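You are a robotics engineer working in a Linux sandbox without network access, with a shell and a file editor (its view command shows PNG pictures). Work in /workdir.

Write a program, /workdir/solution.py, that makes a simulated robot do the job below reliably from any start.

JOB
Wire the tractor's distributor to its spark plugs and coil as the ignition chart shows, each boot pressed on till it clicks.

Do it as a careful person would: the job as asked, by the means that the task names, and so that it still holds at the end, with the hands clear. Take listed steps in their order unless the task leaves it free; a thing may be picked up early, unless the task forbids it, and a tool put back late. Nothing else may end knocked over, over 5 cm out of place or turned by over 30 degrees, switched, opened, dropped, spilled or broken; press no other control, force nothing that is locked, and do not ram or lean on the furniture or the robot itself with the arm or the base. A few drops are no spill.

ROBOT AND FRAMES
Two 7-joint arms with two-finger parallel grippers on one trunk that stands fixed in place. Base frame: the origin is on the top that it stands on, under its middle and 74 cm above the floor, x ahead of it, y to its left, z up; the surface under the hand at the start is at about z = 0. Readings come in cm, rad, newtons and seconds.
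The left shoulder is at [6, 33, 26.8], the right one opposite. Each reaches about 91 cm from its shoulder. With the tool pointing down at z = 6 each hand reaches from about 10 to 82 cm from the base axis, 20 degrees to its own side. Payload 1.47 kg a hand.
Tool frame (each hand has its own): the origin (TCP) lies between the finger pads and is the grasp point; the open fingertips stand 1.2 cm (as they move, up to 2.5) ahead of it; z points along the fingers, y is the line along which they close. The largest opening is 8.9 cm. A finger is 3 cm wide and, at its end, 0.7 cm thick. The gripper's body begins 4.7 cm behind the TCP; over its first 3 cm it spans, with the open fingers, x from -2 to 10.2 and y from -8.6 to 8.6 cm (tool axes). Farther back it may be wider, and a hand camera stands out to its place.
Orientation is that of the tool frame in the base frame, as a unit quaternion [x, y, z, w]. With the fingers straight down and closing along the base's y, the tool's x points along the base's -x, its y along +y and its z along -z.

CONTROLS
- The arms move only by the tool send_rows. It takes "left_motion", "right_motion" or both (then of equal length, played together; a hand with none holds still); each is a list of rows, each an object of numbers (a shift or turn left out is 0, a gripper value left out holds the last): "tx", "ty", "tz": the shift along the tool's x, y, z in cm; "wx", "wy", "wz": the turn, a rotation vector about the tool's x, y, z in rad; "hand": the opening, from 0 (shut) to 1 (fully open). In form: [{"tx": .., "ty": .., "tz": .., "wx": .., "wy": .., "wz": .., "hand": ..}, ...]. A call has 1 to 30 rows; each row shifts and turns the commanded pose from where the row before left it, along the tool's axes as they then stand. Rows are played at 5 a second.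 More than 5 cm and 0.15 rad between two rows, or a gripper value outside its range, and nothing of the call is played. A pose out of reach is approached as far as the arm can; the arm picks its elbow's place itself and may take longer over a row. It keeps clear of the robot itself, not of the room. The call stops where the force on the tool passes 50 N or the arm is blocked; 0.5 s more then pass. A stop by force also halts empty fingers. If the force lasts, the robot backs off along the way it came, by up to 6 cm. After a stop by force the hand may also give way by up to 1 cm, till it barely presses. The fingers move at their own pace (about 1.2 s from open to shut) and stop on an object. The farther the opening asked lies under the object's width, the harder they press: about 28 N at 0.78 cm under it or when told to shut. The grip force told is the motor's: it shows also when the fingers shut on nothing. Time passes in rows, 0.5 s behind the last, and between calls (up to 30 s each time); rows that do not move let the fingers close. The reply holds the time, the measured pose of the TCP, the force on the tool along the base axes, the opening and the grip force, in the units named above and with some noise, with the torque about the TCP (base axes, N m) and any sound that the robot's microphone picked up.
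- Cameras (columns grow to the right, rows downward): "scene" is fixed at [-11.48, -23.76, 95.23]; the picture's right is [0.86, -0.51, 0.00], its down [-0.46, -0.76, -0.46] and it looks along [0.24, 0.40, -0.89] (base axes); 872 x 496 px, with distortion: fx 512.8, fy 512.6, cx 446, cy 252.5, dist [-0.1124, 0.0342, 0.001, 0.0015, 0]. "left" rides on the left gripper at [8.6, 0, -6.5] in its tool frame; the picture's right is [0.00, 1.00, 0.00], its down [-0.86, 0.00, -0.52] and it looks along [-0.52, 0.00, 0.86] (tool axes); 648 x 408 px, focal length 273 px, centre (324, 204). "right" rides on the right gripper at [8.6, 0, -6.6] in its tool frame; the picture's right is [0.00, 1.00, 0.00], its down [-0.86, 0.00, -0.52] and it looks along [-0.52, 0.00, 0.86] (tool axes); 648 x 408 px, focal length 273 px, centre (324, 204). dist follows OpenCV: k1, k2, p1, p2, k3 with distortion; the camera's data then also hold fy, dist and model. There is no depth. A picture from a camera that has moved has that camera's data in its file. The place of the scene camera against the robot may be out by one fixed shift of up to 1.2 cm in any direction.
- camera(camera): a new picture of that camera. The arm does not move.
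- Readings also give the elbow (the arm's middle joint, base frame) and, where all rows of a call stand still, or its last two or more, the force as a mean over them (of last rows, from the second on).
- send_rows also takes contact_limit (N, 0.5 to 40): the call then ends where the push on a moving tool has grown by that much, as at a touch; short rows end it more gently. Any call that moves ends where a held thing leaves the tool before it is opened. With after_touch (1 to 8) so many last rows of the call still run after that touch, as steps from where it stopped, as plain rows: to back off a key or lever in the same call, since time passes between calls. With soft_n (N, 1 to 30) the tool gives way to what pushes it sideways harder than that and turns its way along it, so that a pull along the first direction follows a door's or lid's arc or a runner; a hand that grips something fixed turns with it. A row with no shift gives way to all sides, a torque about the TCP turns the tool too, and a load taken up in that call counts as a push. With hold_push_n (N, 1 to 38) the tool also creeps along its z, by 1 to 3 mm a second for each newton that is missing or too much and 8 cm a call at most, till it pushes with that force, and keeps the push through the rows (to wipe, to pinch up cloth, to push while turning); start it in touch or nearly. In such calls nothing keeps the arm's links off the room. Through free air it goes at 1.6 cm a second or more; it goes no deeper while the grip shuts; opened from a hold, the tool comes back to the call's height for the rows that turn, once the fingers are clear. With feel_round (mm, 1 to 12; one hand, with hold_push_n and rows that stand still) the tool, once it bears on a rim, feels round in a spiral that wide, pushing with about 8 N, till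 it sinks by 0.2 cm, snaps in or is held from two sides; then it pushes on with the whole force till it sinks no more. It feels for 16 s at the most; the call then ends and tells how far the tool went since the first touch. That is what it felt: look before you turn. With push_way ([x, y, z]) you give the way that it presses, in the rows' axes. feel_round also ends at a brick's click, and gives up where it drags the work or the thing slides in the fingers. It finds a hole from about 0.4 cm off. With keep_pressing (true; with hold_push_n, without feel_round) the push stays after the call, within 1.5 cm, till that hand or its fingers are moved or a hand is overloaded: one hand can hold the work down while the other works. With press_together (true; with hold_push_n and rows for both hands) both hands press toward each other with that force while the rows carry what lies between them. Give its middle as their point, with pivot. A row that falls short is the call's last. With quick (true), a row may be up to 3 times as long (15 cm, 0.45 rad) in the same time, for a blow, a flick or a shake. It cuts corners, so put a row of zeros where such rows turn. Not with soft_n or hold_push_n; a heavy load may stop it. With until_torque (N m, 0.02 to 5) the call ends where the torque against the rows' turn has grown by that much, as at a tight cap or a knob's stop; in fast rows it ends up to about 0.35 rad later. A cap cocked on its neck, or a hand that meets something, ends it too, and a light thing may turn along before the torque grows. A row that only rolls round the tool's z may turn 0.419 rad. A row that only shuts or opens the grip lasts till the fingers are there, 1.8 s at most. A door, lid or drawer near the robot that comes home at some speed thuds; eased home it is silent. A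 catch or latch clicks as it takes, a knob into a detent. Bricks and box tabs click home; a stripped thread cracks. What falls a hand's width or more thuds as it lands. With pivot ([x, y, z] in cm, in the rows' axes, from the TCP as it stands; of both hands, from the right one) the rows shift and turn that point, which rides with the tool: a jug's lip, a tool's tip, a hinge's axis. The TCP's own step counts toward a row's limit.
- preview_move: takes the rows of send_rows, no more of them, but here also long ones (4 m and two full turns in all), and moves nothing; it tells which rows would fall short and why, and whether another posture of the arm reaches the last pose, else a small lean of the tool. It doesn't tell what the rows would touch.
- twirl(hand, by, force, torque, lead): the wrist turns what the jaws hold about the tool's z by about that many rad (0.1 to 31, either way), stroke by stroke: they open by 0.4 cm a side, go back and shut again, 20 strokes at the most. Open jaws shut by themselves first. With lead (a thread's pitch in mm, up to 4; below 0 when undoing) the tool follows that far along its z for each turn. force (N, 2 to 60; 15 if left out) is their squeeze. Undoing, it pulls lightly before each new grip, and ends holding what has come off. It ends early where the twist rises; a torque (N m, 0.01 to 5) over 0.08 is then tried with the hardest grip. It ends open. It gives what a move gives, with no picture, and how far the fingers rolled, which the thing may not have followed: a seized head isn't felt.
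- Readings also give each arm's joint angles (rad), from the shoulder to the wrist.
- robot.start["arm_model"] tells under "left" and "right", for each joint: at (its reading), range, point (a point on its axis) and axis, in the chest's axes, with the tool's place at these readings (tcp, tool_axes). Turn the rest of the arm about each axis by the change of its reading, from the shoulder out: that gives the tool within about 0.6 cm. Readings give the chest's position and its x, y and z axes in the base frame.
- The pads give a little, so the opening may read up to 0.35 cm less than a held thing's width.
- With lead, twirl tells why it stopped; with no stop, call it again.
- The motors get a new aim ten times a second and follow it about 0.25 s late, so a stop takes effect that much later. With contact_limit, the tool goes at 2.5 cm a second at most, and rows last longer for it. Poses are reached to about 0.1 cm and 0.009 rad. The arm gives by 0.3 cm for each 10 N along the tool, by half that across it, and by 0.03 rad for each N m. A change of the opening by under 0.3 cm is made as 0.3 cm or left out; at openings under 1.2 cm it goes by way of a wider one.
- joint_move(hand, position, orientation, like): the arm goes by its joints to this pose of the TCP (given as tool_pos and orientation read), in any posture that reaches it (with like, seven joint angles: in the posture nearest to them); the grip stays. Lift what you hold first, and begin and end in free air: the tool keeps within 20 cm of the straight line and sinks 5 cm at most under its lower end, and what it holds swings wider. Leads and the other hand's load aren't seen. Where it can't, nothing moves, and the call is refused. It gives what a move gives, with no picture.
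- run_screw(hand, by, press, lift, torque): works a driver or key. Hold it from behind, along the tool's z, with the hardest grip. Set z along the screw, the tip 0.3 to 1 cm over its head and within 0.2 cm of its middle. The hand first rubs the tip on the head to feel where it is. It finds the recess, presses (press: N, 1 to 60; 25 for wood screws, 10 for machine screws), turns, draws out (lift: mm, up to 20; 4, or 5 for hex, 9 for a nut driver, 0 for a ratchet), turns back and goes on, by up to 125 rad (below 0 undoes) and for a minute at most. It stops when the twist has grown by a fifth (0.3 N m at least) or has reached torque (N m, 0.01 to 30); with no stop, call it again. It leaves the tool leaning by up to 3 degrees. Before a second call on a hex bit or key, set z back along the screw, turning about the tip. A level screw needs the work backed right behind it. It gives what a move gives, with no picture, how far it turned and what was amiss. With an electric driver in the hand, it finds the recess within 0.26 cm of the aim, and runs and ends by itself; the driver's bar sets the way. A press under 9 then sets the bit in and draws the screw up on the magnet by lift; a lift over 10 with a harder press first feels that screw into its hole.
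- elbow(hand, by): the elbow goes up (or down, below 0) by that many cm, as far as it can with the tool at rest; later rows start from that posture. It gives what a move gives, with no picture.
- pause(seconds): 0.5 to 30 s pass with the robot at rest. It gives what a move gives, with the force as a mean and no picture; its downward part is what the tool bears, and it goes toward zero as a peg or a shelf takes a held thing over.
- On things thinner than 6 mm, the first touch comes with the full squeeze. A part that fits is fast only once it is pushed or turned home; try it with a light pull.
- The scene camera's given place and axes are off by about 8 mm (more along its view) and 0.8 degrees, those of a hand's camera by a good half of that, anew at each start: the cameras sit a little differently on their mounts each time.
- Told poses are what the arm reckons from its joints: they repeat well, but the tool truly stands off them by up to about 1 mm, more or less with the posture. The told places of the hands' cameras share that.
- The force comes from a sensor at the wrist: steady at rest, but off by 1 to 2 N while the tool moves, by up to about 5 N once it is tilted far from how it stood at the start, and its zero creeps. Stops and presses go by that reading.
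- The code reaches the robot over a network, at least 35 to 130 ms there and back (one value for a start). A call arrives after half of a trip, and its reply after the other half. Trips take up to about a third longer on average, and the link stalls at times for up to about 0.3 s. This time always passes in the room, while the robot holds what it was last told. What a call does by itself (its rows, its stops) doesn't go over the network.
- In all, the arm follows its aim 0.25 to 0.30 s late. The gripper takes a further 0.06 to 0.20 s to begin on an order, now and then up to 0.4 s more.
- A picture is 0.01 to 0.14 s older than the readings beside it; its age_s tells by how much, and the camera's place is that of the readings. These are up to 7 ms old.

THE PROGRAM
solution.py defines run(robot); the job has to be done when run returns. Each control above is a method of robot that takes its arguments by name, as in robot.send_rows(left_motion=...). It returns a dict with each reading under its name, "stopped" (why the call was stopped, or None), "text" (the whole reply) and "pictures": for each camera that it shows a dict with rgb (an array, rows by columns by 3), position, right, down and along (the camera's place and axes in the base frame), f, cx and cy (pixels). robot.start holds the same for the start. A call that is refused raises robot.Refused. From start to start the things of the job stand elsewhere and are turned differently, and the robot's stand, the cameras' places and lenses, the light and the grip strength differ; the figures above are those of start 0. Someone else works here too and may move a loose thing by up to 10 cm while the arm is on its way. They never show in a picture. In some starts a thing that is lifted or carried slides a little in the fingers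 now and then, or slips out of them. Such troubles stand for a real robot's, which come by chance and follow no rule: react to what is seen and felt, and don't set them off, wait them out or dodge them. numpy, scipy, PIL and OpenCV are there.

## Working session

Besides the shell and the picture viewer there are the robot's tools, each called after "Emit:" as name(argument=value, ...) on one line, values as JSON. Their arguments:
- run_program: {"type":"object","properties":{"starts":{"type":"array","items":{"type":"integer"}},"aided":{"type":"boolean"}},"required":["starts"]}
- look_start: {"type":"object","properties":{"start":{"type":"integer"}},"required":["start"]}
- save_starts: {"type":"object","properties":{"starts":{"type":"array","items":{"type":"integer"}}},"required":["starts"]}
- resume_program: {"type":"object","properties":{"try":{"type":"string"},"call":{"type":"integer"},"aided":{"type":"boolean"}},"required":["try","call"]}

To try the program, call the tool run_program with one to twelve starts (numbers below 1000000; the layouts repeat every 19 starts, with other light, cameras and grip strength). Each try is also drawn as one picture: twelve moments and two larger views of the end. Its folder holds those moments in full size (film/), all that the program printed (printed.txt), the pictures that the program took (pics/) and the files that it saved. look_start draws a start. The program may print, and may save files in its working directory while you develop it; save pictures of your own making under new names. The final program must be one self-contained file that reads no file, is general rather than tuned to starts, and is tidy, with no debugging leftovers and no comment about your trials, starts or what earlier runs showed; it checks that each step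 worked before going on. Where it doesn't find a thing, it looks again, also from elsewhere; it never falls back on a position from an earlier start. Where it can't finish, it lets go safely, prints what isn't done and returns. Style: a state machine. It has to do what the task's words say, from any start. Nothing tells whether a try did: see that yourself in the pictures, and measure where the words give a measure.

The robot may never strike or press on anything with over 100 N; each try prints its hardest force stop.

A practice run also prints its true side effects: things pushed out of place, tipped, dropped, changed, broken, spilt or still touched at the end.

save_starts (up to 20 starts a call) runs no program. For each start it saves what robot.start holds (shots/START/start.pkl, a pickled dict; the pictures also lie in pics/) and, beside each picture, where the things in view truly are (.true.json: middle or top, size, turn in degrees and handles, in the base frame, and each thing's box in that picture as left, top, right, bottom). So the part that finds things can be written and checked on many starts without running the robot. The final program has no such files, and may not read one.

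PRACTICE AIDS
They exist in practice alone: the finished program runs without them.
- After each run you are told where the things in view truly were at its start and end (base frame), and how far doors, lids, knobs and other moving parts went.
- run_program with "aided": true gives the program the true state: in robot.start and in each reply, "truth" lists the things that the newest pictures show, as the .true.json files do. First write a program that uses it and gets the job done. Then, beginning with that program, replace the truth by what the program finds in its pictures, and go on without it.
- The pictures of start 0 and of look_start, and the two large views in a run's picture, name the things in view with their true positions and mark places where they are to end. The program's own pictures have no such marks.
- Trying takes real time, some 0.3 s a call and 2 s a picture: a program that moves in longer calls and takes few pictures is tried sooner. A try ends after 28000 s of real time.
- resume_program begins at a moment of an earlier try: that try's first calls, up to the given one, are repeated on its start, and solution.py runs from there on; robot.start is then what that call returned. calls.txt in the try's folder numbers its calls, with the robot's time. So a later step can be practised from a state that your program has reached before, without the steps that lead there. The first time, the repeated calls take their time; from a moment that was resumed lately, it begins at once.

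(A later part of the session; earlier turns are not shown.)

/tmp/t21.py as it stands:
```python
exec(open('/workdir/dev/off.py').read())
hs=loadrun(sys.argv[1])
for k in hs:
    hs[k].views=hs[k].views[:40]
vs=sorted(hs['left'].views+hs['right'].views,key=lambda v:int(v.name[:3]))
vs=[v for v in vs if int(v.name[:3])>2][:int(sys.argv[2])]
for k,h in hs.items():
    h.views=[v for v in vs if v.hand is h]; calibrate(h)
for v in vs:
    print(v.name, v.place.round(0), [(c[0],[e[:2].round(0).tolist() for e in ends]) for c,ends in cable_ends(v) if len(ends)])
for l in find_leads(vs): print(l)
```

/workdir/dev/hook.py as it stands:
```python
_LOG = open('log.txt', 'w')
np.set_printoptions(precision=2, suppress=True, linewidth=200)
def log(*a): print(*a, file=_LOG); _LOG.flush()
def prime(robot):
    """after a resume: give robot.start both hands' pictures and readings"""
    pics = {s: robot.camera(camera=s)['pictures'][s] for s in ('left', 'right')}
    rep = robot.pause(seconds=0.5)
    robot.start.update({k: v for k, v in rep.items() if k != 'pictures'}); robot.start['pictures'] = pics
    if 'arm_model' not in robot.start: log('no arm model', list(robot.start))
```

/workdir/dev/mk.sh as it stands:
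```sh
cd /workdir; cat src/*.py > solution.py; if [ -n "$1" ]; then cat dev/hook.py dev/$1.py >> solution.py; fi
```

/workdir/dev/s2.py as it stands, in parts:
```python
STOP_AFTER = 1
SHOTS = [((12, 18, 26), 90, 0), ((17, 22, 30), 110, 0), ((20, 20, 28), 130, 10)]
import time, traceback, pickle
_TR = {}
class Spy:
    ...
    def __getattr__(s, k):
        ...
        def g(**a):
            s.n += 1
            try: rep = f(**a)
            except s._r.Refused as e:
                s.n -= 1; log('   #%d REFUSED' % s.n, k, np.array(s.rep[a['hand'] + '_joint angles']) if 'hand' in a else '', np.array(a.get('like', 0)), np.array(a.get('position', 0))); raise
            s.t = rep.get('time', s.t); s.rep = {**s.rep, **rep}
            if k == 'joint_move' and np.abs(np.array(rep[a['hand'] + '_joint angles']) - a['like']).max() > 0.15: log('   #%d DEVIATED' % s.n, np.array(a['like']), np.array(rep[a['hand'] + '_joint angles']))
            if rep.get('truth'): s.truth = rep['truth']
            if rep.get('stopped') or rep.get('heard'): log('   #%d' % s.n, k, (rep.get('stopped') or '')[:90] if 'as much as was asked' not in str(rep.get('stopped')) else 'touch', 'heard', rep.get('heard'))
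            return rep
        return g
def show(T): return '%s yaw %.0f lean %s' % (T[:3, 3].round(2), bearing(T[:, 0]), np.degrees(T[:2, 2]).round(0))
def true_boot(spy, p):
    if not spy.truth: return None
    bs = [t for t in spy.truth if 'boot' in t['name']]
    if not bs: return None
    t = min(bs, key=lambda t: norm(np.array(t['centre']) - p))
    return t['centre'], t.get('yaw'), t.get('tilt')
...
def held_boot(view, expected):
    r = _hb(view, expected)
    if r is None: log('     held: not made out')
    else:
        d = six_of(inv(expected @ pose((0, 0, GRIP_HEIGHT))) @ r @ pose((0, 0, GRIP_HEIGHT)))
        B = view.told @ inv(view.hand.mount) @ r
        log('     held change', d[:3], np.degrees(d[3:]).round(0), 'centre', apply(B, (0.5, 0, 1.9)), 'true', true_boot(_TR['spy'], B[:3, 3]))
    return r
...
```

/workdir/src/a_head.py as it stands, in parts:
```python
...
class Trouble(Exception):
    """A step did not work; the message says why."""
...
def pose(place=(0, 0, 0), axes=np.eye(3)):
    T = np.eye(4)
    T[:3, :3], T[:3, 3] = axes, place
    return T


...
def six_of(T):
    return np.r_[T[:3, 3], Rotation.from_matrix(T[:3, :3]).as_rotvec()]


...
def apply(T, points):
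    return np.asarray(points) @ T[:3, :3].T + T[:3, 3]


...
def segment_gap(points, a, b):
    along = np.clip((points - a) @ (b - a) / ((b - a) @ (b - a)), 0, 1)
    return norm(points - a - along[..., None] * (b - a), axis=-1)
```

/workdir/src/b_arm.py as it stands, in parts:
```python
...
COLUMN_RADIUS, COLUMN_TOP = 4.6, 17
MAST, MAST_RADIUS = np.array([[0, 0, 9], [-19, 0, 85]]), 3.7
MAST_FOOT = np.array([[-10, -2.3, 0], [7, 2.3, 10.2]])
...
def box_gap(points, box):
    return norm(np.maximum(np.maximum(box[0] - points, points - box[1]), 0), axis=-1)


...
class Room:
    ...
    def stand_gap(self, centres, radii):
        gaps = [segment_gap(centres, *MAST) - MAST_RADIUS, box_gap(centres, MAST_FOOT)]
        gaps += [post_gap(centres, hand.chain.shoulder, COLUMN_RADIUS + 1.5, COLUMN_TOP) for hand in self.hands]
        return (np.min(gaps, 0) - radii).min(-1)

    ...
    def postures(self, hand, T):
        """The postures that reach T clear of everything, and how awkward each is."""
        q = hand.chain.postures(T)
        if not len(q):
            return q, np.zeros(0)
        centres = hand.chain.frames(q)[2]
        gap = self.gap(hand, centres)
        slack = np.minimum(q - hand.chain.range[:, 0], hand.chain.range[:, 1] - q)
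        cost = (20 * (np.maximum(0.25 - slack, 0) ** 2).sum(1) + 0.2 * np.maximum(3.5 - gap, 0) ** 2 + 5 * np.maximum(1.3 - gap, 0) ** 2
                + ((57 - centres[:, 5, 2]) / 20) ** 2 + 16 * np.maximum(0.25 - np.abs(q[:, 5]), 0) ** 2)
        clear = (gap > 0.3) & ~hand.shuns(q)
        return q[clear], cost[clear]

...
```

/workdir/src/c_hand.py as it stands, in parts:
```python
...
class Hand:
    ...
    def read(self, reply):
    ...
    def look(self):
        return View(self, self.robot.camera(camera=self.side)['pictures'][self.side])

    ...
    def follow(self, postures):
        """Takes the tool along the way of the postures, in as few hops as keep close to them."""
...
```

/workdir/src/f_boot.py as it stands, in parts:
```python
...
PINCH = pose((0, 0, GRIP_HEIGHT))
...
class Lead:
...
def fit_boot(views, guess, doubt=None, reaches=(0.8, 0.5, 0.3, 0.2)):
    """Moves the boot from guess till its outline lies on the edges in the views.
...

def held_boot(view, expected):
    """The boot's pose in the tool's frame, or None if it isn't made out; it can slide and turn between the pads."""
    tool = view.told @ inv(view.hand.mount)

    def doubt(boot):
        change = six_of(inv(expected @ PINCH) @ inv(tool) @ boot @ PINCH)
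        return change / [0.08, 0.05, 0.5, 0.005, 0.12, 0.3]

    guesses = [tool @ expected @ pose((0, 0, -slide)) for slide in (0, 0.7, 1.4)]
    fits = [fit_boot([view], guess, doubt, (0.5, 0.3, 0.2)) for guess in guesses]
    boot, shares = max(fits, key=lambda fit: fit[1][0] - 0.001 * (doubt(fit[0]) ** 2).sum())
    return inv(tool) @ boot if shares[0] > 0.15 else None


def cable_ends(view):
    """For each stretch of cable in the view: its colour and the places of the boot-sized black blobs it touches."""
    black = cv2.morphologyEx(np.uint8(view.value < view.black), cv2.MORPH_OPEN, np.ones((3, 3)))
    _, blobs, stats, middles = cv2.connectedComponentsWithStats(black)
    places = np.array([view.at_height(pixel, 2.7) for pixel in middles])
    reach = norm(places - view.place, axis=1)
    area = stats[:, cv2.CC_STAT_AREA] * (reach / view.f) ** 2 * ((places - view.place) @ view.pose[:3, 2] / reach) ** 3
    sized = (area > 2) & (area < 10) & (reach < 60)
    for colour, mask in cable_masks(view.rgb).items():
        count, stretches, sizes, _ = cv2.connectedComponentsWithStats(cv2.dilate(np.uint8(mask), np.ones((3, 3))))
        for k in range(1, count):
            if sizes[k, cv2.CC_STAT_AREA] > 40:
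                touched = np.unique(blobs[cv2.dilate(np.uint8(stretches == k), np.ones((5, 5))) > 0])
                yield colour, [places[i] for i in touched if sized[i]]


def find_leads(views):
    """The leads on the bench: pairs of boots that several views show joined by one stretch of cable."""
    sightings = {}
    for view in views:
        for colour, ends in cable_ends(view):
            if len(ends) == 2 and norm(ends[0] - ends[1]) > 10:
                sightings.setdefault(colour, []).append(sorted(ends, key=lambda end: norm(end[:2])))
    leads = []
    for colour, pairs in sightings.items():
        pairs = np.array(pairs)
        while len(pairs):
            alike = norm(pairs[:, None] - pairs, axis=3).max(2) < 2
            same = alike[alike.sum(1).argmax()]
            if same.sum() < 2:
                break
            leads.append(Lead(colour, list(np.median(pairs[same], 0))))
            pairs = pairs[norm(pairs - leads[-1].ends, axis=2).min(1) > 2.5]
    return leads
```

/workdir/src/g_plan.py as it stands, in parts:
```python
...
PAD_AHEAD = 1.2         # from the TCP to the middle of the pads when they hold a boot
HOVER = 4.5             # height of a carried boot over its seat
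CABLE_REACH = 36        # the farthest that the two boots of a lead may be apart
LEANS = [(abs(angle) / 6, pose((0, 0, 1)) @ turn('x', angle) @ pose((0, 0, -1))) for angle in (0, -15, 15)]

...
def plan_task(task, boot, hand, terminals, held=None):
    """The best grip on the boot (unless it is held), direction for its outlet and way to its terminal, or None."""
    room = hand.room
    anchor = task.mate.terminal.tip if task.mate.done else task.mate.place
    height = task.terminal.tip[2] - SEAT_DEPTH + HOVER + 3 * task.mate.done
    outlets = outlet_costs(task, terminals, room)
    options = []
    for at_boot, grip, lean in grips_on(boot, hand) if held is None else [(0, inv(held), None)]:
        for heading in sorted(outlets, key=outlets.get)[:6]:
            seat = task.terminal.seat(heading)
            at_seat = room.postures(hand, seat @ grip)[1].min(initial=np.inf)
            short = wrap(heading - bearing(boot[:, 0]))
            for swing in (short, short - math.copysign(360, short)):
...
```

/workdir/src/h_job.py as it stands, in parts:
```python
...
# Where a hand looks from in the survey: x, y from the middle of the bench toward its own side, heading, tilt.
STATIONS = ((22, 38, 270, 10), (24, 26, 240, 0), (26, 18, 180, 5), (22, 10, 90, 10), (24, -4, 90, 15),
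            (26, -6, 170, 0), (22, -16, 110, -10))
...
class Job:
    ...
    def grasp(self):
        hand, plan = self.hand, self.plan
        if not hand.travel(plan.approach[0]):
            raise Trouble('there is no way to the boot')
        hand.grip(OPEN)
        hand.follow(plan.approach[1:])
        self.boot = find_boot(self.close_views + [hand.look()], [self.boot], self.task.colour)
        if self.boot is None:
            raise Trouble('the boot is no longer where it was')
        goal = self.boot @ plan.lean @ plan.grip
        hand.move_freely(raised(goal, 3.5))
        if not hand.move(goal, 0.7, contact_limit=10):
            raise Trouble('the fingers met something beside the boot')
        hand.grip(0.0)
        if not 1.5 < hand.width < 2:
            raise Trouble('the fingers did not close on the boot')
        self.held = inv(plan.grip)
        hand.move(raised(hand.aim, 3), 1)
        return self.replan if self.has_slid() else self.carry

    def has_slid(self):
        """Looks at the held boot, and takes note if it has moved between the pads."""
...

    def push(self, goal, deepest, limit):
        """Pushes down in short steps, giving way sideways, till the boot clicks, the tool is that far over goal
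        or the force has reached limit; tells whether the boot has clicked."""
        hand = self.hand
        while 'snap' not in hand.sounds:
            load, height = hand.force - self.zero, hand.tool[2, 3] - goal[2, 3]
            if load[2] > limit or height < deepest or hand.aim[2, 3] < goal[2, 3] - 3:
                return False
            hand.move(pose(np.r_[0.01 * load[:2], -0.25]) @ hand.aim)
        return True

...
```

```bash
cd /workdir && python3 - <<'E'
import re
def sub(f,a,b,n=1):
    s=open(f).read(); assert s.count(a)>=1,(f,a); open(f,'w').write(s.replace(a,b) if n==0 else s.replace(a,b,n))
sub('src/b_arm.py',"MAST, MAST_RADIUS = np.array([[0, 0, 9], [-19, 0, 85]]), 3.7","MAST = np.array([[0, 0, 9], [-19, 0, 85]])\nMAST_RADII = ((10, 25), (2.5, 3.7))     # heights, and the room that the mast needs at each")
sub('src/b_arm.py',"gaps = [segment_gap(centres, *MAST) - MAST_RADIUS, box_gap(centres, MAST_FOOT)]","gaps = [segment_gap(centres, *MAST) - np.interp(centres[..., 2], *MAST_RADII), box_gap(centres, MAST_FOOT)]")
sub('src/b_arm.py',"((57 - centres[:, 5, 2]) / 20) ** 2","((57 - centres[:, 5, 2]) / 14) ** 2")
sub('src/g_plan.py',"HOVER = 4.5             # height","HOVER = 5.2             # height")
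sub('src/g_plan.py',"for angle in (0, -15, 15)]","for angle in (0, -7, 7, -13, 13)]")
sub('src/g_plan.py',"(abs(angle) / 6,","(abs(angle) / 4,")
sub('src/g_plan.py',"+ HOVER + 3 * task.mate.done","+ HOVER + 2.3 * task.mate.done")
s=open('src/f_boot.py').read()
a=s.index('def held_boot'); b=s.index('def cable_ends')
s=s[:a]+'''def held_boot(view, gripped):
    """Where the boot's mouth is in the tool's frame, or None if it isn't made out.

    Since it was gripped it may have slid and tipped between the pads. The camera sees tipping poorly, so only half
    of that is believed."""
    tool = view.told @ inv(view.hand.mount)

    def doubt(boot):
        change = six_of(inv(gripped @ PINCH) @ inv(tool) @ boot @ PINCH)
        return change / [0.08, 0.05, 0.5, 0.005, 0.12, 0.3]

    guesses = [tool @ gripped @ pose((0, 0, -slide)) for slide in (0, 0.7, 1.4)]
    fits = [fit_boot([view], guess, doubt, (0.5, 0.3, 0.2)) for guess in guesses]
    boot, shares = max(fits, key=lambda fit: fit[1][0] - 0.001 * (doubt(fit[0]) ** 2).sum())
    return gripped @ pose((inv(tool @ gripped) @ boot)[:3, 3] * [0.5, 0, 1]) if shares[0] > 0.15 else None


'''+s[b:]
a=s.index('def find_leads')
s=s[:a]+'''def find_leads(views):
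    """The leads on the bench: pairs of boots, each seen several times, that a view shows joined by a cable."""
    stretches = [stretch for view in views for stretch in cable_ends(view)]
    leads = []
    for colour in sorted({colour for colour, _ in stretches}):
        own = [ends for seen, ends in stretches if seen == colour]
        boots = np.array([end for ends in own for end in ends])
        pairs = np.array([sorted(ends, key=lambda end: norm(end[:2])) for ends in own
                          if len(ends) == 2 and norm(ends[0] - ends[1]) > 10])
        while len(pairs):
            best = pairs[(norm(pairs[:, None] - pairs, axis=3).max(2) < 2).sum(1).argmax()]
            sightings = [boots[norm(boots - end, axis=1) < 2] for end in best]
            if min(map(len, sightings)) > 1:
                leads.append(Lead(colour, [np.median(places, 0) for places in sightings]))
            pairs = pairs[norm(pairs - best, axis=2).min(1) > 2.5]
    return leads


'''
open('src/f_boot.py','w').write(s)
s=open('src/h_job.py').read()
a=s.index('        return self.replan if self.has_slid() else self.carry'); b=s.index('    def push(')
s=s[:a]+'''        self.check_hold()
        return self.carry

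    def check_hold(self):
        """Looks at the held boot, and takes note of where it has moved to between the pads."""
        if self.hand.width < 1.2:
            raise Trouble('the boot has slipped out')
        seen = held_boot(self.hand.look(), inv(self.plan.grip))
        self.held = self.held if seen is None else seen

    def replan(self):
        gripped = inv(self.plan.grip)
        plan = plan_task(self.task, self.hand.tool @ gripped, self.hand, self.terminals, gripped)
        if plan is None:
            raise Trouble('there is no way on with the boot')
        self.plan = plan
        return self.carry

    def carry(self):
        self.hand.follow(self.plan.carry)
        self.check_hold()
        return self.engage

'''+s[b:]
s=s.replace("if not 1.5 < hand.width < 2:","if not 1.45 < hand.width < 2.15:")
s=s.replace("(24, 26, 240, 0)","(22, 31, 240, 0)")
open('src/h_job.py','w').write(s)
s=open('dev/s2.py').read()
a=s.index("        d = six_of(inv(expected @ pose("); b=s.index("    return r\n_fb")
s=s[:a]+"""        d = (inv(expected) @ r)[:3, 3]
        B = view.told @ inv(view.hand.mount) @ r
        log('     held change', d, 'centre', apply(B, (0.5, 0, 1.9)), 'true', true_boot(_TR['spy'], B[:3, 3]))
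"""+s[b:]
s=s.replace("STOP_AFTER = 1","STOP_AFTER = 2").replace("if k == 'joint_move' and np.abs(np.array(rep[a['hand'] + '_joint angles']) - a['like']).max() > 0.15","if k == 'joint_move' and np.abs(np.array(rep[a['hand'] + '_joint angles']) - a['like']).max() > 0.45")
s=s.replace("SHOTS = [((12, 18, 26), 90, 0), ((17, 22, 30), 110, 0), ((20, 20, 28), 130, 10)]","SHOTS = []")
open('dev/s2.py','w').write(s)
E
sh dev/mk.sh s0; python3 /tmp/t21.py runs/030_start40 12 | tail -6; python3 /tmp/t9.py 2
```

```text
037_left [25. -6. 43.] [('o', [[1.0, -10.0]]), ('o', [[28.0, 13.0]]), ('o', [[28.0, 13.0]]), ('o', [[28.0, 13.0]]), ('o', [[10.0, 19.0]]), ('o', [[10.0, 19.0]])]
Lead(colour='blue', ends=[array([  1.4 , -15.74,   2.7 ]), array([ 33.23, -16.07,   2.7 ])])
Lead(colour='orange', ends=[array([ 1.26, -9.83,  2.7 ]), array([ 33.27, -10.03,   2.7 ])])
Lead(colour='orange', ends=[array([ 1.42, 47.18,  2.7 ]), array([33.43, 47.3 ,  2.7 ])])
Lead(colour='orange', ends=[array([ 1.35, 53.15,  2.7 ]), array([33.4, 53.3,  2.7])])
Lead(colour='orange', ends=[array([ 1.26, 59.17,  2.7 ]), array([33.51, 59.35,  2.7 ])])
P4 away   tilt   0 outlet  -51 psi   -0.. -51 mid [19. -7. 17.] q [ 1.89 -0.11 -0.65  2.32 -0.09  0.92 -0.95] | look 0.5s plan 1.2s hops 5 7 8s
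T4 toward tilt  25 outlet  -60 psi   -5.. 120 mid [16.  2. 19.] q [ 1.12  0.39  0.23  1.74 -2.82 -0.73 -0.99] | look 0.5s plan 4.2s hops 7 8 12s
P3 away   tilt   0 outlet   67 psi   -0..  67 mid [29. 39. 17.] q [-0.15 -0.39  0.82  2.49 -2.79 -0.96  1.6 ] | look 0.5s plan 1.4s hops 4 6 12s
T3 away   tilt  15 outlet   60 psi  -98..  60 mid [25. 25. 19.] q [ 1.58 -0.42  0.    2.72  3.   -1.08  2.71] | look 0.4s plan 2.7s hops 8 6 20s
P2 away   tilt   0 outlet   65 psi    0..  65 mid [25. 41. 17.] q [ 1.25 -0.55 -0.48  2.67  2.85 -0.99  2.14] | look 0.5s plan 0.9s hops 5 6 16s
T2 toward tilt  15 outlet  -30 psi   65.. 150 mid [19. 28. 19.] q [ 1.3  -1.06  0.06  2.96  0.24  1.43  0.74] | look 0.5s plan 3.8s hops 5 7 17s
P1 away   tilt   0 outlet   63 psi   -0..  63 mid [21. 47. 17.] q [ 0.31 -0.57 -0.22  2.72  3.   -0.98  1.3 ] | look 0.5s plan 1.7s hops 7 5 15s
T1 away   tilt  25 outlet   45 psi -130..-315 mid [25. 32. 19.] q [ 1.74 -1.01  0.29  2.93  0.04  1.59 -0.51] | look 0.5s plan 6.8s hops 5 10 10s
CO toward tilt   0 outlet  -38 psi -180..-218 mid [11. -3. 18.] q [ 0.52  0.39  1.21  1.97  2.72 -1.07 -0.57] | look 0.5s plan 1.0s hops 9 6 21s
TC toward tilt  25 outlet  -90 psi  -37..  90 mid [17.  6. 19.] q [ 1.15  0.4   0.55  1.74  2.76 -0.64  0.31] | look 0.4s plan 0.8s hops 3 8 7s
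P4 away   tilt   0 outlet  -51 psi   -0.. -51 mid [19. -7. 17.] q [ 1.89 -0.11 -0.65  2.32 -0.09  0.92 -0.95] | look 0.4s plan 1.1s hops 5 7 8s
T4 toward tilt  15 outlet  -75 psi   -5.. 105 mid [20.  5. 19.] q [ 0.02  0.75  1.59  2.2  -0.92  0.88 -2.87] | look 0.5s plan 2.0s hops 4 8 10s
P3 away   tilt   0 outlet   67 psi   -0..  67 mid [29. 39. 17.] q [-0.15 -0.39  0.82  2.49 -2.79 -0.96  1.6 ] | look 0.5s plan 1.4s hops 4 6 12s
T3 away   tilt  15 outlet   60 psi  -98..  60 mid [25. 25. 19.] q [ 1.58 -0.42  0.    2.72  3.   -1.08  2.71] | look 0.4s plan 2.5s hops 8 6 20s
P2 away   tilt   0 outlet   65 psi    0..  65 mid [25. 41. 17.] q [ 1.25 -0.55 -0.48  2.67  2.85 -0.99  2.14] | look 0.5s plan 0.9s hops 5 6 16s
T2 away   tilt   0 outlet  -30 psi -115.. -30 mid [26. 22. 19.] q [ 2.34 -0.57 -0.43  2.7   2.87 -0.99  1.6 ] | look 0.6s plan 3.5s hops 4 8 17s
P1 away   tilt   0 outlet   63 psi   -0..  63 mid [21. 47. 17.] q [ 0.31 -0.57 -0.22  2.72  3.   -0.98  1.3 ] | look 0.6s plan 1.7s hops 6 5 16s
T1 away   tilt  25 outlet   30 psi -130..-330 mid [24. 31. 19.] q [ 1.89 -1.07  0.28  2.96 -0.01  1.6  -0.64] | look 0.5s plan 2.4s hops 5 8 10s
CO toward tilt   0 outlet  -38 psi -180..-218 mid [11. -3. 18.] q [ 0.52  0.39  1.21  1.97  2.72 -1.07 -0.57] | look 0.6s plan 1.0s hops 10 6 20s
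TC toward tilt  25 outlet  -90 psi  -37..  90 mid [17.  6. 19.] q [ 1.15  0.4   0.55  1.74  2.76 -0.64  0.31] | look 0.4s plan 1.3s hops 3 8 7s
```

```bash
cd /workdir && sh dev/mk.sh s2
```

```text
(no output)
```

Emit:
run_program(starts=[51,52,53,54,55,56,57,58,59,60,61,62], aided=true)

```text
start 51: the program ran to its end; ended at 542 s after 448 calls; force stops 0; side effects: none; picture: runs/031_start51/film.png
truly, at the start (base frame, cm): orange ignition lead middle [17.5, 59.0, 1.5]; orange lead boot middle [2.0, 59.0, 2.7], turned 0.0 degrees; orange lead boot middle [33.0, 59.0, 2.7], turned 180.0 degrees; orange ignition lead middle [17.5, 53.0, 1.5]; orange lead boot middle [2.0, 53.0, 2.7], turned 0.0 degrees; orange lead boot middle [33.0, 53.0, 2.7], turned 180.0 degrees; orange ignition lead middle [17.5, 47.0, 1.5]; orange lead boot middle [2.0, 47.0, 2.7], turned 0.0 degrees; orange lead boot middle [33.0, 47.0, 2.7], turned 180.0 degrees; orange ignition lead middle [17.5, -10.0, 1.5]; orange lead boot middle [2.0, -10.0, 2.7], turned 0.0 degrees; orange lead boot middle [33.0, -10.0, 2.7], turned -180.0 degrees; blue ignition lead middle [17.5, -16.0, 1.5]; blue lead boot middle [2.0, -16.0, 2.7], turned 0.0 degrees; blue lead boot middle [33.0, -16.0, 2.7], turned -180.0 degrees; ignition chart middle [47.5, 19.7, 13.3], turned -89.0 degrees
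truly, at the end (base frame, cm): orange ignition lead middle [19.0, 28.4, 11.6]; orange lead boot middle [20.4, 33.9, 9.9], turned 62.0 degrees; orange lead boot middle [4.8, 22.9, 9.7], turned 32.0 degrees; orange ignition lead middle [16.4, 23.6, 10.6]; orange lead boot middle [20.4, 24.9, 9.9], turned 65.0 degrees; orange lead boot middle [4.8, 17.2, 9.7], turned -23.0 degrees; orange ignition lead middle [21.3, 25.0, 9.2]; orange lead boot middle [20.4, 16.0, 9.9], turned 67.0 degrees; orange lead boot middle [9.9, 23.0, 9.7], turned 58.0 degrees; orange ignition lead middle [21.7, 8.9, 10.8]; orange lead boot middle [20.5, 6.1, 9.9], turned -53.0 degrees; orange lead boot middle [9.7, 16.9, 9.7], turned -73.0 degrees; blue ignition lead middle [15.1, 8.7, 12.0]; blue lead boot middle [9.4, 2.7, 11.1], turned -37.0 degrees; blue lead boot middle [7.0, 19.6, 9.7], turned -88.0 degrees
time 541.8 calls 448

start 52: the program ran to its end; ended at 528 s after 433 calls; force stops 0; side effects: none; picture: runs/031_start52/film.png
truly, at the start (base frame, cm): orange ignition lead middle [17.5, 59.0, 1.5]; orange lead boot middle [2.0, 59.0, 2.7], turned 0.0 degrees; orange lead boot middle [33.0, 59.0, 2.7], turned 180.0 degrees; orange ignition lead middle [17.5, 53.0, 1.5]; orange lead boot middle [2.0, 53.0, 2.7], turned 0.0 degrees; orange lead boot middle [33.0, 53.0, 2.7], turned 180.0 degrees; orange ignition lead middle [17.5, 47.0, 1.5]; orange lead boot middle [2.0, 47.0, 2.7], turned 0.0 degrees; orange lead boot middle [33.0, 47.0, 2.7], turned 180.0 degrees; orange ignition lead middle [17.5, -10.0, 1.5]; orange lead boot middle [2.0, -10.0, 2.7], turned 0.0 degrees; orange lead boot middle [33.0, -10.0, 2.7], turned -180.0 degrees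; blue ignition lead middle [17.5, -16.0, 1.5]; blue lead boot middle [2.0, -16.0, 2.7], turned 0.0 degrees; blue lead boot middle [33.0, -16.0, 2.7], turned -180.0 degrees; ignition chart middle [52.9, 27.6, 13.3], turned -80.0 degrees
truly, at the end (base frame, cm): orange ignition lead middle [18.9, 28.3, 11.6]; orange lead boot middle [20.4, 33.9, 9.9], turned 62.0 degrees; orange lead boot middle [4.8, 22.9, 9.7], turned 31.0 degrees; orange ignition lead middle [16.3, 23.4, 10.7]; orange lead boot middle [20.4, 25.0, 9.9], turned 66.0 degrees; orange lead boot middle [4.8, 17.2, 9.7], turned -26.0 degrees; orange ignition lead middle [19.2, 26.1, 9.8]; orange lead boot middle [20.4, 16.0, 9.9], turned 68.0 degrees; orange lead boot middle [9.8, 23.0, 9.7], turned 61.0 degrees; orange ignition lead middle [21.7, 8.9, 10.8]; orange lead boot middle [20.5, 6.1, 9.9], turned -50.0 degrees; orange lead boot middle [9.7, 16.9, 9.7], turned -75.0 degrees; blue ignition lead middle [15.1, 8.5, 11.8]; blue lead boot middle [9.4, 2.7, 11.1], turned -38.0 degrees; blue lead boot middle [7.0, 19.5, 9.7], turned -88.0 degrees
time 528.4 calls 433

start 53: the program ran to its end; ended at 548 s after 426 calls; force stops 0; side effects: none; picture: runs/031_start53/film.png
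truly, at the start (base frame, cm): orange ignition lead middle [17.5, 59.0, 1.5]; orange lead boot middle [2.0, 59.0, 2.7], turned 0.0 degrees; orange lead boot middle [33.0, 59.0, 2.7], turned 180.0 degrees; orange ignition lead middle [17.5, 53.0, 1.5]; orange lead boot middle [2.0, 53.0, 2.7], turned 0.0 degrees; orange lead boot middle [33.0, 53.0, 2.7], turned 180.0 degrees; orange ignition lead middle [17.5, 47.0, 1.5]; orange lead boot middle [2.0, 47.0, 2.7], turned 0.0 degrees; orange lead boot middle [33.0, 47.0, 2.7], turned 180.0 degrees; orange ignition lead middle [17.5, -10.0, 1.5]; orange lead boot middle [2.0, -10.0, 2.7], turned 0.0 degrees; orange lead boot middle [33.0, -10.0, 2.7], turned -180.0 degrees; blue ignition lead middle [17.5, -16.0, 1.5]; blue lead boot middle [2.0, -16.0, 2.7], turned 0.0 degrees; blue lead boot middle [33.0, -16.0, 2.7], turned -180.0 degrees; ignition chart middle [52.5, 26.0, 13.3], turned -101.0 degrees
truly, at the end (base frame, cm): orange ignition lead middle [18.9, 28.2, 11.5]; orange lead boot middle [20.4, 33.9, 9.9], turned 62.0 degrees; orange lead boot middle [4.8, 22.9, 9.7], turned 30.0 degrees; orange ignition lead middle [16.2, 23.3, 10.1]; orange lead boot middle [20.4, 24.9, 9.9], turned 66.0 degrees; orange lead boot middle [4.8, 17.2, 9.7], turned -25.0 degrees; orange ignition lead middle [19.1, 26.1, 9.7]; orange lead boot middle [20.4, 16.0, 9.9], turned 68.0 degrees; orange lead boot middle [9.8, 23.1, 9.7], turned 62.0 degrees; orange ignition lead middle [21.7, 8.8, 10.7]; orange lead boot middle [20.5, 6.1, 9.9], turned -51.0 degrees; orange lead boot middle [9.7, 16.9, 9.7], turned -76.0 degrees; blue ignition lead middle [15.1, 8.6, 11.9]; blue lead boot middle [9.4, 2.7, 11.1], turned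 -37.0 degrees; blue lead boot middle [7.0, 19.5, 9.7], turned -88.0 degrees
time 547.9 calls 426

start 54: the program ran to its end; ended at 534 s after 428 calls; force stops 0; side effects: none; picture: runs/031_start54/film.png
truly, at the start (base frame, cm): orange ignition lead middle [17.5, 59.0, 1.5]; orange lead boot middle [2.0, 59.0, 2.7], turned 0.0 degrees; orange lead boot middle [33.0, 59.0, 2.7], turned 180.0 degrees; orange ignition lead middle [17.5, 53.0, 1.5]; orange lead boot middle [2.0, 53.0, 2.7], turned 0.0 degrees; orange lead boot middle [33.0, 53.0, 2.7], turned 180.0 degrees; orange ignition lead middle [17.5, 47.0, 1.5]; orange lead boot middle [2.0, 47.0, 2.7], turned 0.0 degrees; orange lead boot middle [33.0, 47.0, 2.7], turned 180.0 degrees; orange ignition lead middle [17.5, -10.0, 1.5]; orange lead boot middle [2.0, -10.0, 2.7], turned 0.0 degrees; orange lead boot middle [33.0, -10.0, 2.7], turned -180.0 degrees; blue ignition lead middle [17.5, -16.0, 1.5]; blue lead boot middle [2.0, -16.0, 2.7], turned 0.0 degrees; blue lead boot middle [33.0, -16.0, 2.7], turned -180.0 degrees; ignition chart middle [52.1, 25.0, 13.3], turned -103.0 degrees
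truly, at the end (base frame, cm): orange ignition lead middle [18.9, 28.0, 11.5]; orange lead boot middle [20.4, 33.9, 9.9], turned 60.0 degrees; orange lead boot middle [4.8, 22.9, 9.7], turned 30.0 degrees; orange ignition lead middle [16.3, 23.4, 10.7]; orange lead boot middle [20.4, 24.9, 9.9], turned 65.0 degrees; orange lead boot middle [4.8, 17.2, 9.7], turned -25.0 degrees; orange ignition lead middle [19.0, 26.2, 9.7]; orange lead boot middle [20.4, 16.0, 9.9], turned 68.0 degrees; orange lead boot middle [9.8, 23.1, 9.7], turned 64.0 degrees; orange ignition lead middle [21.6, 8.6, 10.8]; orange lead boot middle [20.5, 6.1, 9.9], turned -51.0 degrees; orange lead boot middle [9.7, 16.9, 9.7], turned -78.0 degrees; blue ignition lead middle [15.0, 8.6, 11.8]; blue lead boot middle [9.4, 2.7, 11.1], turned -39.0 degrees; blue lead boot middle [7.0, 19.6, 9.7], turned -90.0 degrees
time 533.6 calls 428

start 55: the program ran to its end; ended at 543 s after 440 calls; force stops 0; side effects: none; picture: runs/031_start55/film.png
truly, at the start (base frame, cm): orange ignition lead middle [17.5, 59.0, 1.5]; orange lead boot middle [2.0, 59.0, 2.7], turned 0.0 degrees; orange lead boot middle [33.0, 59.0, 2.7], turned 180.0 degrees; orange ignition lead middle [17.5, 53.0, 1.5]; orange lead boot middle [2.0, 53.0, 2.7], turned 0.0 degrees; orange lead boot middle [33.0, 53.0, 2.7], turned 180.0 degrees; orange ignition lead middle [17.5, 47.0, 1.5]; orange lead boot middle [2.0, 47.0, 2.7], turned 0.0 degrees; orange lead boot middle [33.0, 47.0, 2.7], turned 180.0 degrees; orange ignition lead middle [17.5, -10.0, 1.5]; orange lead boot middle [2.0, -10.0, 2.7], turned 0.0 degrees; orange lead boot middle [33.0, -10.0, 2.7], turned -180.0 degrees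; blue ignition lead middle [17.5, -16.0, 1.5]; blue lead boot middle [2.0, -16.0, 2.7], turned 0.0 degrees; blue lead boot middle [33.0, -16.0, 2.7], turned -180.0 degrees; ignition chart middle [45.6, 15.6, 13.3], turned -106.0 degrees
truly, at the end (base frame, cm): orange ignition lead middle [18.9, 28.2, 11.5]; orange lead boot middle [20.4, 33.9, 9.9], turned 62.0 degrees; orange lead boot middle [4.8, 22.9, 9.7], turned 30.0 degrees; orange ignition lead middle [16.3, 23.5, 10.6]; orange lead boot middle [20.4, 25.0, 9.9], turned 66.0 degrees; orange lead boot middle [4.8, 17.2, 9.7], turned -25.0 degrees; orange ignition lead middle [19.1, 26.0, 9.8]; orange lead boot middle [20.4, 16.0, 9.9], turned 67.0 degrees; orange lead boot middle [9.8, 23.0, 9.7], turned 60.0 degrees; orange ignition lead middle [21.7, 8.8, 10.8]; orange lead boot middle [20.5, 6.1, 9.9], turned -51.0 degrees; orange lead boot middle [9.7, 16.8, 9.7], turned -75.0 degrees; blue ignition lead middle [15.1, 8.5, 11.8]; blue lead boot middle [9.4, 2.7, 11.1], turned -39.0 degrees; blue lead boot middle [7.0, 19.6, 9.7], turned -88.0 degrees
time 542.5 calls 440

start 56: the program ran to its end; ended at 544 s after 427 calls; force stops 0; side effects: none; picture: runs/031_start56/film.png
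truly, at the start (base frame, cm): orange ignition lead middle [17.5, 59.0, 1.5]; orange lead boot middle [2.0, 59.0, 2.7], turned 0.0 degrees; orange lead boot middle [33.0, 59.0, 2.7], turned 180.0 degrees; orange ignition lead middle [17.5, 53.0, 1.5]; orange lead boot middle [2.0, 53.0, 2.7], turned 0.0 degrees; orange lead boot middle [33.0, 53.0, 2.7], turned 180.0 degrees; orange ignition lead middle [17.5, 47.0, 1.5]; orange lead boot middle [2.0, 47.0, 2.7], turned 0.0 degrees; orange lead boot middle [33.0, 47.0, 2.7], turned 180.0 degrees; orange ignition lead middle [17.5, -10.0, 1.5]; orange lead boot middle [2.0, -10.0, 2.7], turned 0.0 degrees; orange lead boot middle [33.0, -10.0, 2.7], turned -180.0 degrees; blue ignition lead middle [17.5, -16.0, 1.5]; blue lead boot middle [2.0, -16.0, 2.7], turned 0.0 degrees; blue lead boot middle [33.0, -16.0, 2.7], turned -180.0 degrees; ignition chart middle [51.3, 18.9, 13.3], turned -81.0 degrees
truly, at the end (base frame, cm): orange ignition lead middle [19.0, 28.3, 11.6]; orange lead boot middle [20.4, 33.9, 10.0], turned 61.0 degrees; orange lead boot middle [4.8, 22.9, 9.7], turned 30.0 degrees; orange ignition lead middle [16.3, 23.5, 10.6]; orange lead boot middle [20.4, 25.0, 9.9], turned 66.0 degrees; orange lead boot middle [4.8, 17.2, 9.7], turned -24.0 degrees; orange ignition lead middle [19.3, 26.1, 9.8]; orange lead boot middle [20.4, 16.0, 9.9], turned 67.0 degrees; orange lead boot middle [9.8, 23.1, 9.7], turned 61.0 degrees; orange ignition lead middle [21.6, 8.7, 10.8]; orange lead boot middle [20.5, 6.1, 9.9], turned -52.0 degrees; orange lead boot middle [9.7, 16.9, 9.7], turned -76.0 degrees; blue ignition lead middle [15.1, 8.5, 11.7]; blue lead boot middle [9.4, 2.7, 11.2], turned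 -38.0 degrees; blue lead boot middle [7.0, 19.6, 9.7], turned -87.0 degrees
time 544.4 calls 427

start 57: the program ran to its end; ended at 548 s after 436 calls; force stops 0; side effects: none; picture: runs/031_start57/film.png
truly, at the start (base frame, cm): orange ignition lead middle [17.5, 59.0, 1.5]; orange lead boot middle [2.0, 59.0, 2.7], turned 0.0 degrees; orange lead boot middle [33.0, 59.0, 2.7], turned 180.0 degrees; orange ignition lead middle [17.5, 53.0, 1.5]; orange lead boot middle [2.0, 53.0, 2.7], turned 0.0 degrees; orange lead boot middle [33.0, 53.0, 2.7], turned 180.0 degrees; orange ignition lead middle [17.5, 47.0, 1.5]; orange lead boot middle [2.0, 47.0, 2.7], turned 0.0 degrees; orange lead boot middle [33.0, 47.0, 2.7], turned 180.0 degrees; orange ignition lead middle [17.5, -10.0, 1.5]; orange lead boot middle [2.0, -10.0, 2.7], turned 0.0 degrees; orange lead boot middle [33.0, -10.0, 2.7], turned -180.0 degrees; blue ignition lead middle [17.5, -16.0, 1.5]; blue lead boot middle [2.0, -16.0, 2.7], turned 0.0 degrees; blue lead boot middle [33.0, -16.0, 2.7], turned -180.0 degrees; ignition chart middle [51.2, 26.6, 13.3], turned -80.0 degrees
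truly, at the end (base frame, cm): orange ignition lead middle [19.0, 28.3, 11.6]; orange lead boot middle [20.4, 33.9, 9.9], turned 62.0 degrees; orange lead boot middle [4.8, 22.8, 9.7], turned 30.0 degrees; orange ignition lead middle [16.4, 23.4, 10.1]; orange lead boot middle [20.4, 24.9, 9.9], turned 66.0 degrees; orange lead boot middle [4.8, 17.2, 9.7], turned -23.0 degrees; orange ignition lead middle [21.4, 24.9, 9.2]; orange lead boot middle [20.4, 16.0, 9.9], turned 67.0 degrees; orange lead boot middle [9.9, 23.0, 9.7], turned 59.0 degrees; orange ignition lead middle [21.8, 8.9, 10.7]; orange lead boot middle [20.5, 6.1, 9.9], turned -52.0 degrees; orange lead boot middle [9.7, 16.9, 9.7], turned -73.0 degrees; blue ignition lead middle [15.1, 8.5, 11.7]; blue lead boot middle [9.4, 2.7, 11.1], turned -43.0 degrees; blue lead boot middle [7.0, 19.6, 9.7], turned -87.0 degrees
time 547.8 calls 436

start 58: the program ran to its end; ended at 597 s after 467 calls; force stops 0; side effects: none; picture: runs/031_start58/film.png
truly, at the start (base frame, cm): orange ignition lead middle [17.5, 59.0, 1.5]; orange lead boot middle [2.0, 59.0, 2.7], turned 0.0 degrees; orange lead boot middle [33.0, 59.0, 2.7], turned 180.0 degrees; orange ignition lead middle [17.5, 53.0, 1.5]; orange lead boot middle [2.0, 53.0, 2.7], turned 0.0 degrees; orange lead boot middle [33.0, 53.0, 2.7], turned 180.0 degrees; orange ignition lead middle [17.5, 47.0, 1.5]; orange lead boot middle [2.0, 47.0, 2.7], turned 0.0 degrees; orange lead boot middle [33.0, 47.0, 2.7], turned 180.0 degrees; orange ignition lead middle [17.5, -10.0, 1.5]; orange lead boot middle [2.0, -10.0, 2.7], turned 0.0 degrees; blue ignition lead middle [17.5, -16.0, 1.5]; blue lead boot middle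 [2.0, -16.0, 2.7], turned 0.0 degrees; ignition chart middle [44.5, 20.2, 13.3], turned -96.0 degrees
truly, at the end (base frame, cm): orange ignition lead middle [18.9, 28.3, 11.6]; orange lead boot middle [20.4, 33.9, 9.9], turned 62.0 degrees; orange lead boot middle [4.8, 22.9, 9.7], turned 30.0 degrees; orange ignition lead middle [16.3, 23.3, 10.0]; orange lead boot middle [20.4, 25.0, 9.9], turned 65.0 degrees; orange lead boot middle [4.8, 17.2, 9.7], turned -26.0 degrees; orange ignition lead middle [18.7, 26.0, 9.4]; orange lead boot middle [20.4, 16.0, 9.9], turned 68.0 degrees; orange lead boot middle [9.8, 23.0, 9.7], turned 62.0 degrees; orange ignition lead middle [21.7, 8.9, 10.7]; orange lead boot middle [20.5, 6.1, 10.0], turned -51.0 degrees; orange lead boot middle [9.7, 16.9, 9.7], turned -75.0 degrees; blue ignition lead middle [15.1, 8.6, 11.9]; blue lead boot middle [9.4, 2.7, 11.1], turned -37.0 degrees
study  the spark plugs are not found
time 597.0 calls 467

start 59: the program ran to its end; ended at 540 s after 438 calls; force stops 0; side effects: none; picture: runs/031_start59/film.png
truly, at the start (base frame, cm): orange ignition lead middle [17.5, 59.0, 1.5]; orange lead boot middle [2.0, 59.0, 2.7], turned 0.0 degrees; orange lead boot middle [33.0, 59.0, 2.7], turned 180.0 degrees; orange ignition lead middle [17.5, 53.0, 1.5]; orange lead boot middle [2.0, 53.0, 2.7], turned 0.0 degrees; orange lead boot middle [33.0, 53.0, 2.7], turned 180.0 degrees; orange ignition lead middle [17.5, 47.0, 1.5]; orange lead boot middle [2.0, 47.0, 2.7], turned 0.0 degrees; orange lead boot middle [33.0, 47.0, 2.7], turned 180.0 degrees; orange ignition lead middle [17.5, -10.0, 1.5]; orange lead boot middle [2.0, -10.0, 2.7], turned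 0.0 degrees; orange lead boot middle [33.0, -10.0, 2.7], turned -180.0 degrees; blue ignition lead middle [17.5, -16.0, 1.5]; blue lead boot middle [2.0, -16.0, 2.7], turned 0.0 degrees; blue lead boot middle [33.0, -16.0, 2.7], turned -180.0 degrees; ignition chart middle [52.4, 18.1, 13.3], turned -86.0 degrees
truly, at the end (base frame, cm): orange ignition lead middle [18.9, 28.5, 11.7]; orange lead boot middle [20.4, 34.0, 9.9], turned 64.0 degrees; orange lead boot middle [4.8, 22.9, 9.7], turned 30.0 degrees; orange ignition lead middle [16.3, 23.5, 10.7]; orange lead boot middle [20.4, 24.9, 9.9], turned 65.0 degrees; orange lead boot middle [4.8, 17.2, 9.7], turned -24.0 degrees; orange ignition lead middle [19.2, 26.1, 9.7]; orange lead boot middle [20.4, 16.0, 9.9], turned 67.0 degrees; orange lead boot middle [9.8, 23.1, 9.7], turned 62.0 degrees; orange ignition lead middle [21.7, 8.9, 10.7]; orange lead boot middle [20.5, 6.1, 9.9], turned -52.0 degrees; orange lead boot middle [9.7, 16.9, 9.7], turned -74.0 degrees; blue ignition lead middle [15.1, 8.6, 11.9]; blue lead boot middle [9.4, 2.7, 11.1], turned -37.0 degrees; blue lead boot middle [7.0, 19.6, 9.7], turned -87.0 degrees
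time 540.4 calls 438

start 60: the program ran to its end; ended at 563 s after 430 calls; force stops 0; side effects: none; picture: runs/031_start60/film.png
truly, at the start (base frame, cm): orange ignition lead middle [17.5, 59.0, 1.5]; orange lead boot middle [2.0, 59.0, 2.7], turned 0.0 degrees; orange lead boot middle [33.0, 59.0, 2.7], turned 180.0 degrees; orange ignition lead middle [17.5, 53.0, 1.5]; orange lead boot middle [2.0, 53.0, 2.7], turned 0.0 degrees; orange lead boot middle [33.0, 53.0, 2.7], turned 180.0 degrees; orange ignition lead middle [17.5, 47.0, 1.5]; orange lead boot middle [2.0, 47.0, 2.7], turned 0.0 degrees; orange lead boot middle [33.0, 47.0, 2.7], turned 180.0 degrees; orange ignition lead middle [17.5, -10.0, 1.5]; orange lead boot middle [2.0, -10.0, 2.7], turned 0.0 degrees; orange lead boot middle [33.0, -10.0, 2.7], turned -180.0 degrees; blue ignition lead middle [17.5, -16.0, 1.5]; blue lead boot middle [2.0, -16.0, 2.7], turned 0.0 degrees; blue lead boot middle [33.0, -16.0, 2.7], turned -180.0 degrees; ignition chart middle [49.4, 19.2, 13.3], turned -81.0 degrees
truly, at the end (base frame, cm): orange ignition lead middle [19.0, 28.5, 11.6]; orange lead boot middle [20.4, 33.9, 9.9], turned 61.0 degrees; orange lead boot middle [4.8, 22.9, 9.7], turned 33.0 degrees; orange ignition lead middle [16.3, 23.5, 10.7]; orange lead boot middle [20.4, 24.9, 9.9], turned 65.0 degrees; orange lead boot middle [4.8, 17.2, 9.7], turned -25.0 degrees; orange ignition lead middle [19.2, 26.1, 9.8]; orange lead boot middle [20.4, 16.0, 9.9], turned 67.0 degrees; orange lead boot middle [9.8, 23.1, 9.7], turned 62.0 degrees; orange ignition lead middle [21.8, 8.9, 10.7]; orange lead boot middle [20.5, 6.1, 9.9], turned -51.0 degrees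; orange lead boot middle [9.7, 16.9, 9.7], turned -74.0 degrees; blue ignition lead middle [15.1, 8.7, 12.0]; blue lead boot middle [9.4, 2.7, 11.1], turned -36.0 degrees; blue lead boot middle [7.0, 19.5, 9.7], turned -87.0 degrees
time 562.9 calls 430

start 61: the program ran to its end; ended at 464 s after 396 calls; force stops 0; side effects: none; picture: runs/031_start61/film.png
truly, at the start (base frame, cm): orange ignition lead middle [17.5, 59.0, 1.5]; orange lead boot middle [2.0, 59.0, 2.7], turned 0.0 degrees; orange lead boot middle [33.0, 59.0, 2.7], turned 180.0 degrees; orange ignition lead middle [17.5, 53.0, 1.5]; orange lead boot middle [2.0, 53.0, 2.7], turned 0.0 degrees; orange lead boot middle [33.0, 53.0, 2.7], turned 180.0 degrees; orange ignition lead middle [17.5, 47.0, 1.5]; orange lead boot middle [2.0, 47.0, 2.7], turned 0.0 degrees; orange lead boot middle [33.0, 47.0, 2.7], turned 180.0 degrees; orange ignition lead middle [17.5, -10.0, 1.5]; orange lead boot middle [2.0, -10.0, 2.7], turned 0.0 degrees; orange lead boot middle [33.0, -10.0, 2.7], turned -180.0 degrees; blue ignition lead middle [17.5, -16.0, 1.5]; blue lead boot middle [2.0, -16.0, 2.7], turned 0.0 degrees; blue lead boot middle [33.0, -16.0, 2.7], turned -180.0 degrees; ignition chart middle [53.7, 10.2, 13.3], turned -103.0 degrees
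truly, at the end (base frame, cm): orange ignition lead middle [28.9, 46.2, 4.9]; orange lead boot middle [20.4, 33.9, 9.9], turned 63.0 degrees; orange lead boot middle [38.8, 57.0, 2.1], turned -141.0 degrees; orange ignition lead middle [16.2, 23.2, 9.9]; orange lead boot middle [20.4, 24.9, 9.9], turned 66.0 degrees; orange lead boot middle [4.8, 17.2, 9.7], turned -28.0 degrees; orange ignition lead middle [18.9, 26.1, 9.6]; orange lead boot middle [20.4, 16.0, 9.9], turned 68.0 degrees; orange lead boot middle [9.8, 23.1, 9.7], turned 62.0 degrees; orange ignition lead middle [21.7, 8.7, 10.8]; orange lead boot middle [20.5, 6.1, 9.9], turned -51.0 degrees; orange lead boot middle [9.7, 16.9, 9.7], turned -75.0 degrees; blue ignition lead middle [17.5, -16.0, 1.5]; blue lead boot middle [2.0, -16.0, 2.7], turned 0.0 degrees; blue lead boot middle [33.0, -16.0, 2.7], turned -180.0 degrees
tamp tower 2 the boot does not click
carry tower 1 the left arm was stopped on its way
locate tower 1 the boot is not made out
locate tower 1 the boot is not made out
time 464.0 calls 396

start 62: the program ran to its end; ended at 402 s after 327 calls; force stops 0; side effects: ht lead b is still touched; picture: runs/031_start62/film.png
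truly, at the start (base frame, cm): orange ignition lead middle [17.5, 59.0, 1.5]; orange lead boot middle [2.0, 59.0, 2.7], turned 0.0 degrees; orange lead boot middle [33.0, 59.0, 2.7], turned 180.0 degrees; orange ignition lead middle [17.5, 53.0, 1.5]; orange lead boot middle [2.0, 53.0, 2.7], turned 0.0 degrees; orange lead boot middle [33.0, 53.0, 2.7], turned 180.0 degrees; orange ignition lead middle [17.5, 47.0, 1.5]; orange lead boot middle [2.0, 47.0, 2.7], turned 0.0 degrees; orange lead boot middle [33.0, 47.0, 2.7], turned 180.0 degrees; orange ignition lead middle [17.5, -10.0, 1.5]; orange lead boot middle [2.0, -10.0, 2.7], turned 0.0 degrees; orange lead boot middle [33.0, -10.0, 2.7], turned -180.0 degrees; blue ignition lead middle [17.5, -16.0, 1.5]; blue lead boot middle [2.0, -16.0, 2.7], turned 0.0 degrees; blue lead boot middle [33.0, -16.0, 2.7], turned -180.0 degrees; ignition chart middle [39.9, 16.2, 13.3], turned -93.0 degrees
truly, at the end (base frame, cm): orange ignition lead middle [17.5, 59.1, 1.5]; orange lead boot middle [33.0, 59.0, 2.7], turned 179.0 degrees; orange ignition lead middle [16.7, 26.4, 9.0]; orange lead boot middle [20.4, 24.9, 9.9], turned 65.0 degrees; orange lead boot middle [6.5, 25.3, 8.7], turned -68.0 degrees; orange ignition lead middle [21.2, 24.8, 9.2]; orange lead boot middle [20.4, 16.0, 10.0], turned 67.0 degrees; orange lead boot middle [9.8, 23.0, 9.7], turned 59.0 degrees; orange ignition lead middle [22.4, 9.7, 9.9]; orange lead boot middle [20.5, 6.1, 9.9], turned -50.0 degrees; orange lead boot middle [9.8, 17.0, 9.7], turned -60.0 degrees; blue ignition lead middle [17.5, -16.0, 1.5]; blue lead boot middle [2.0, -16.0, 2.7], turned 0.0 degrees; blue lead boot middle [33.0, -16.0, 2.7], turned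 -180.0 degrees; ignition chart middle [39.9, 16.2, 13.3], turned -93.0 degrees
tamp tower 2 the boot does not click
locate tower 2 the boot is not made out
locate tower 2 the boot is not made out
time 402.4 calls 327
```

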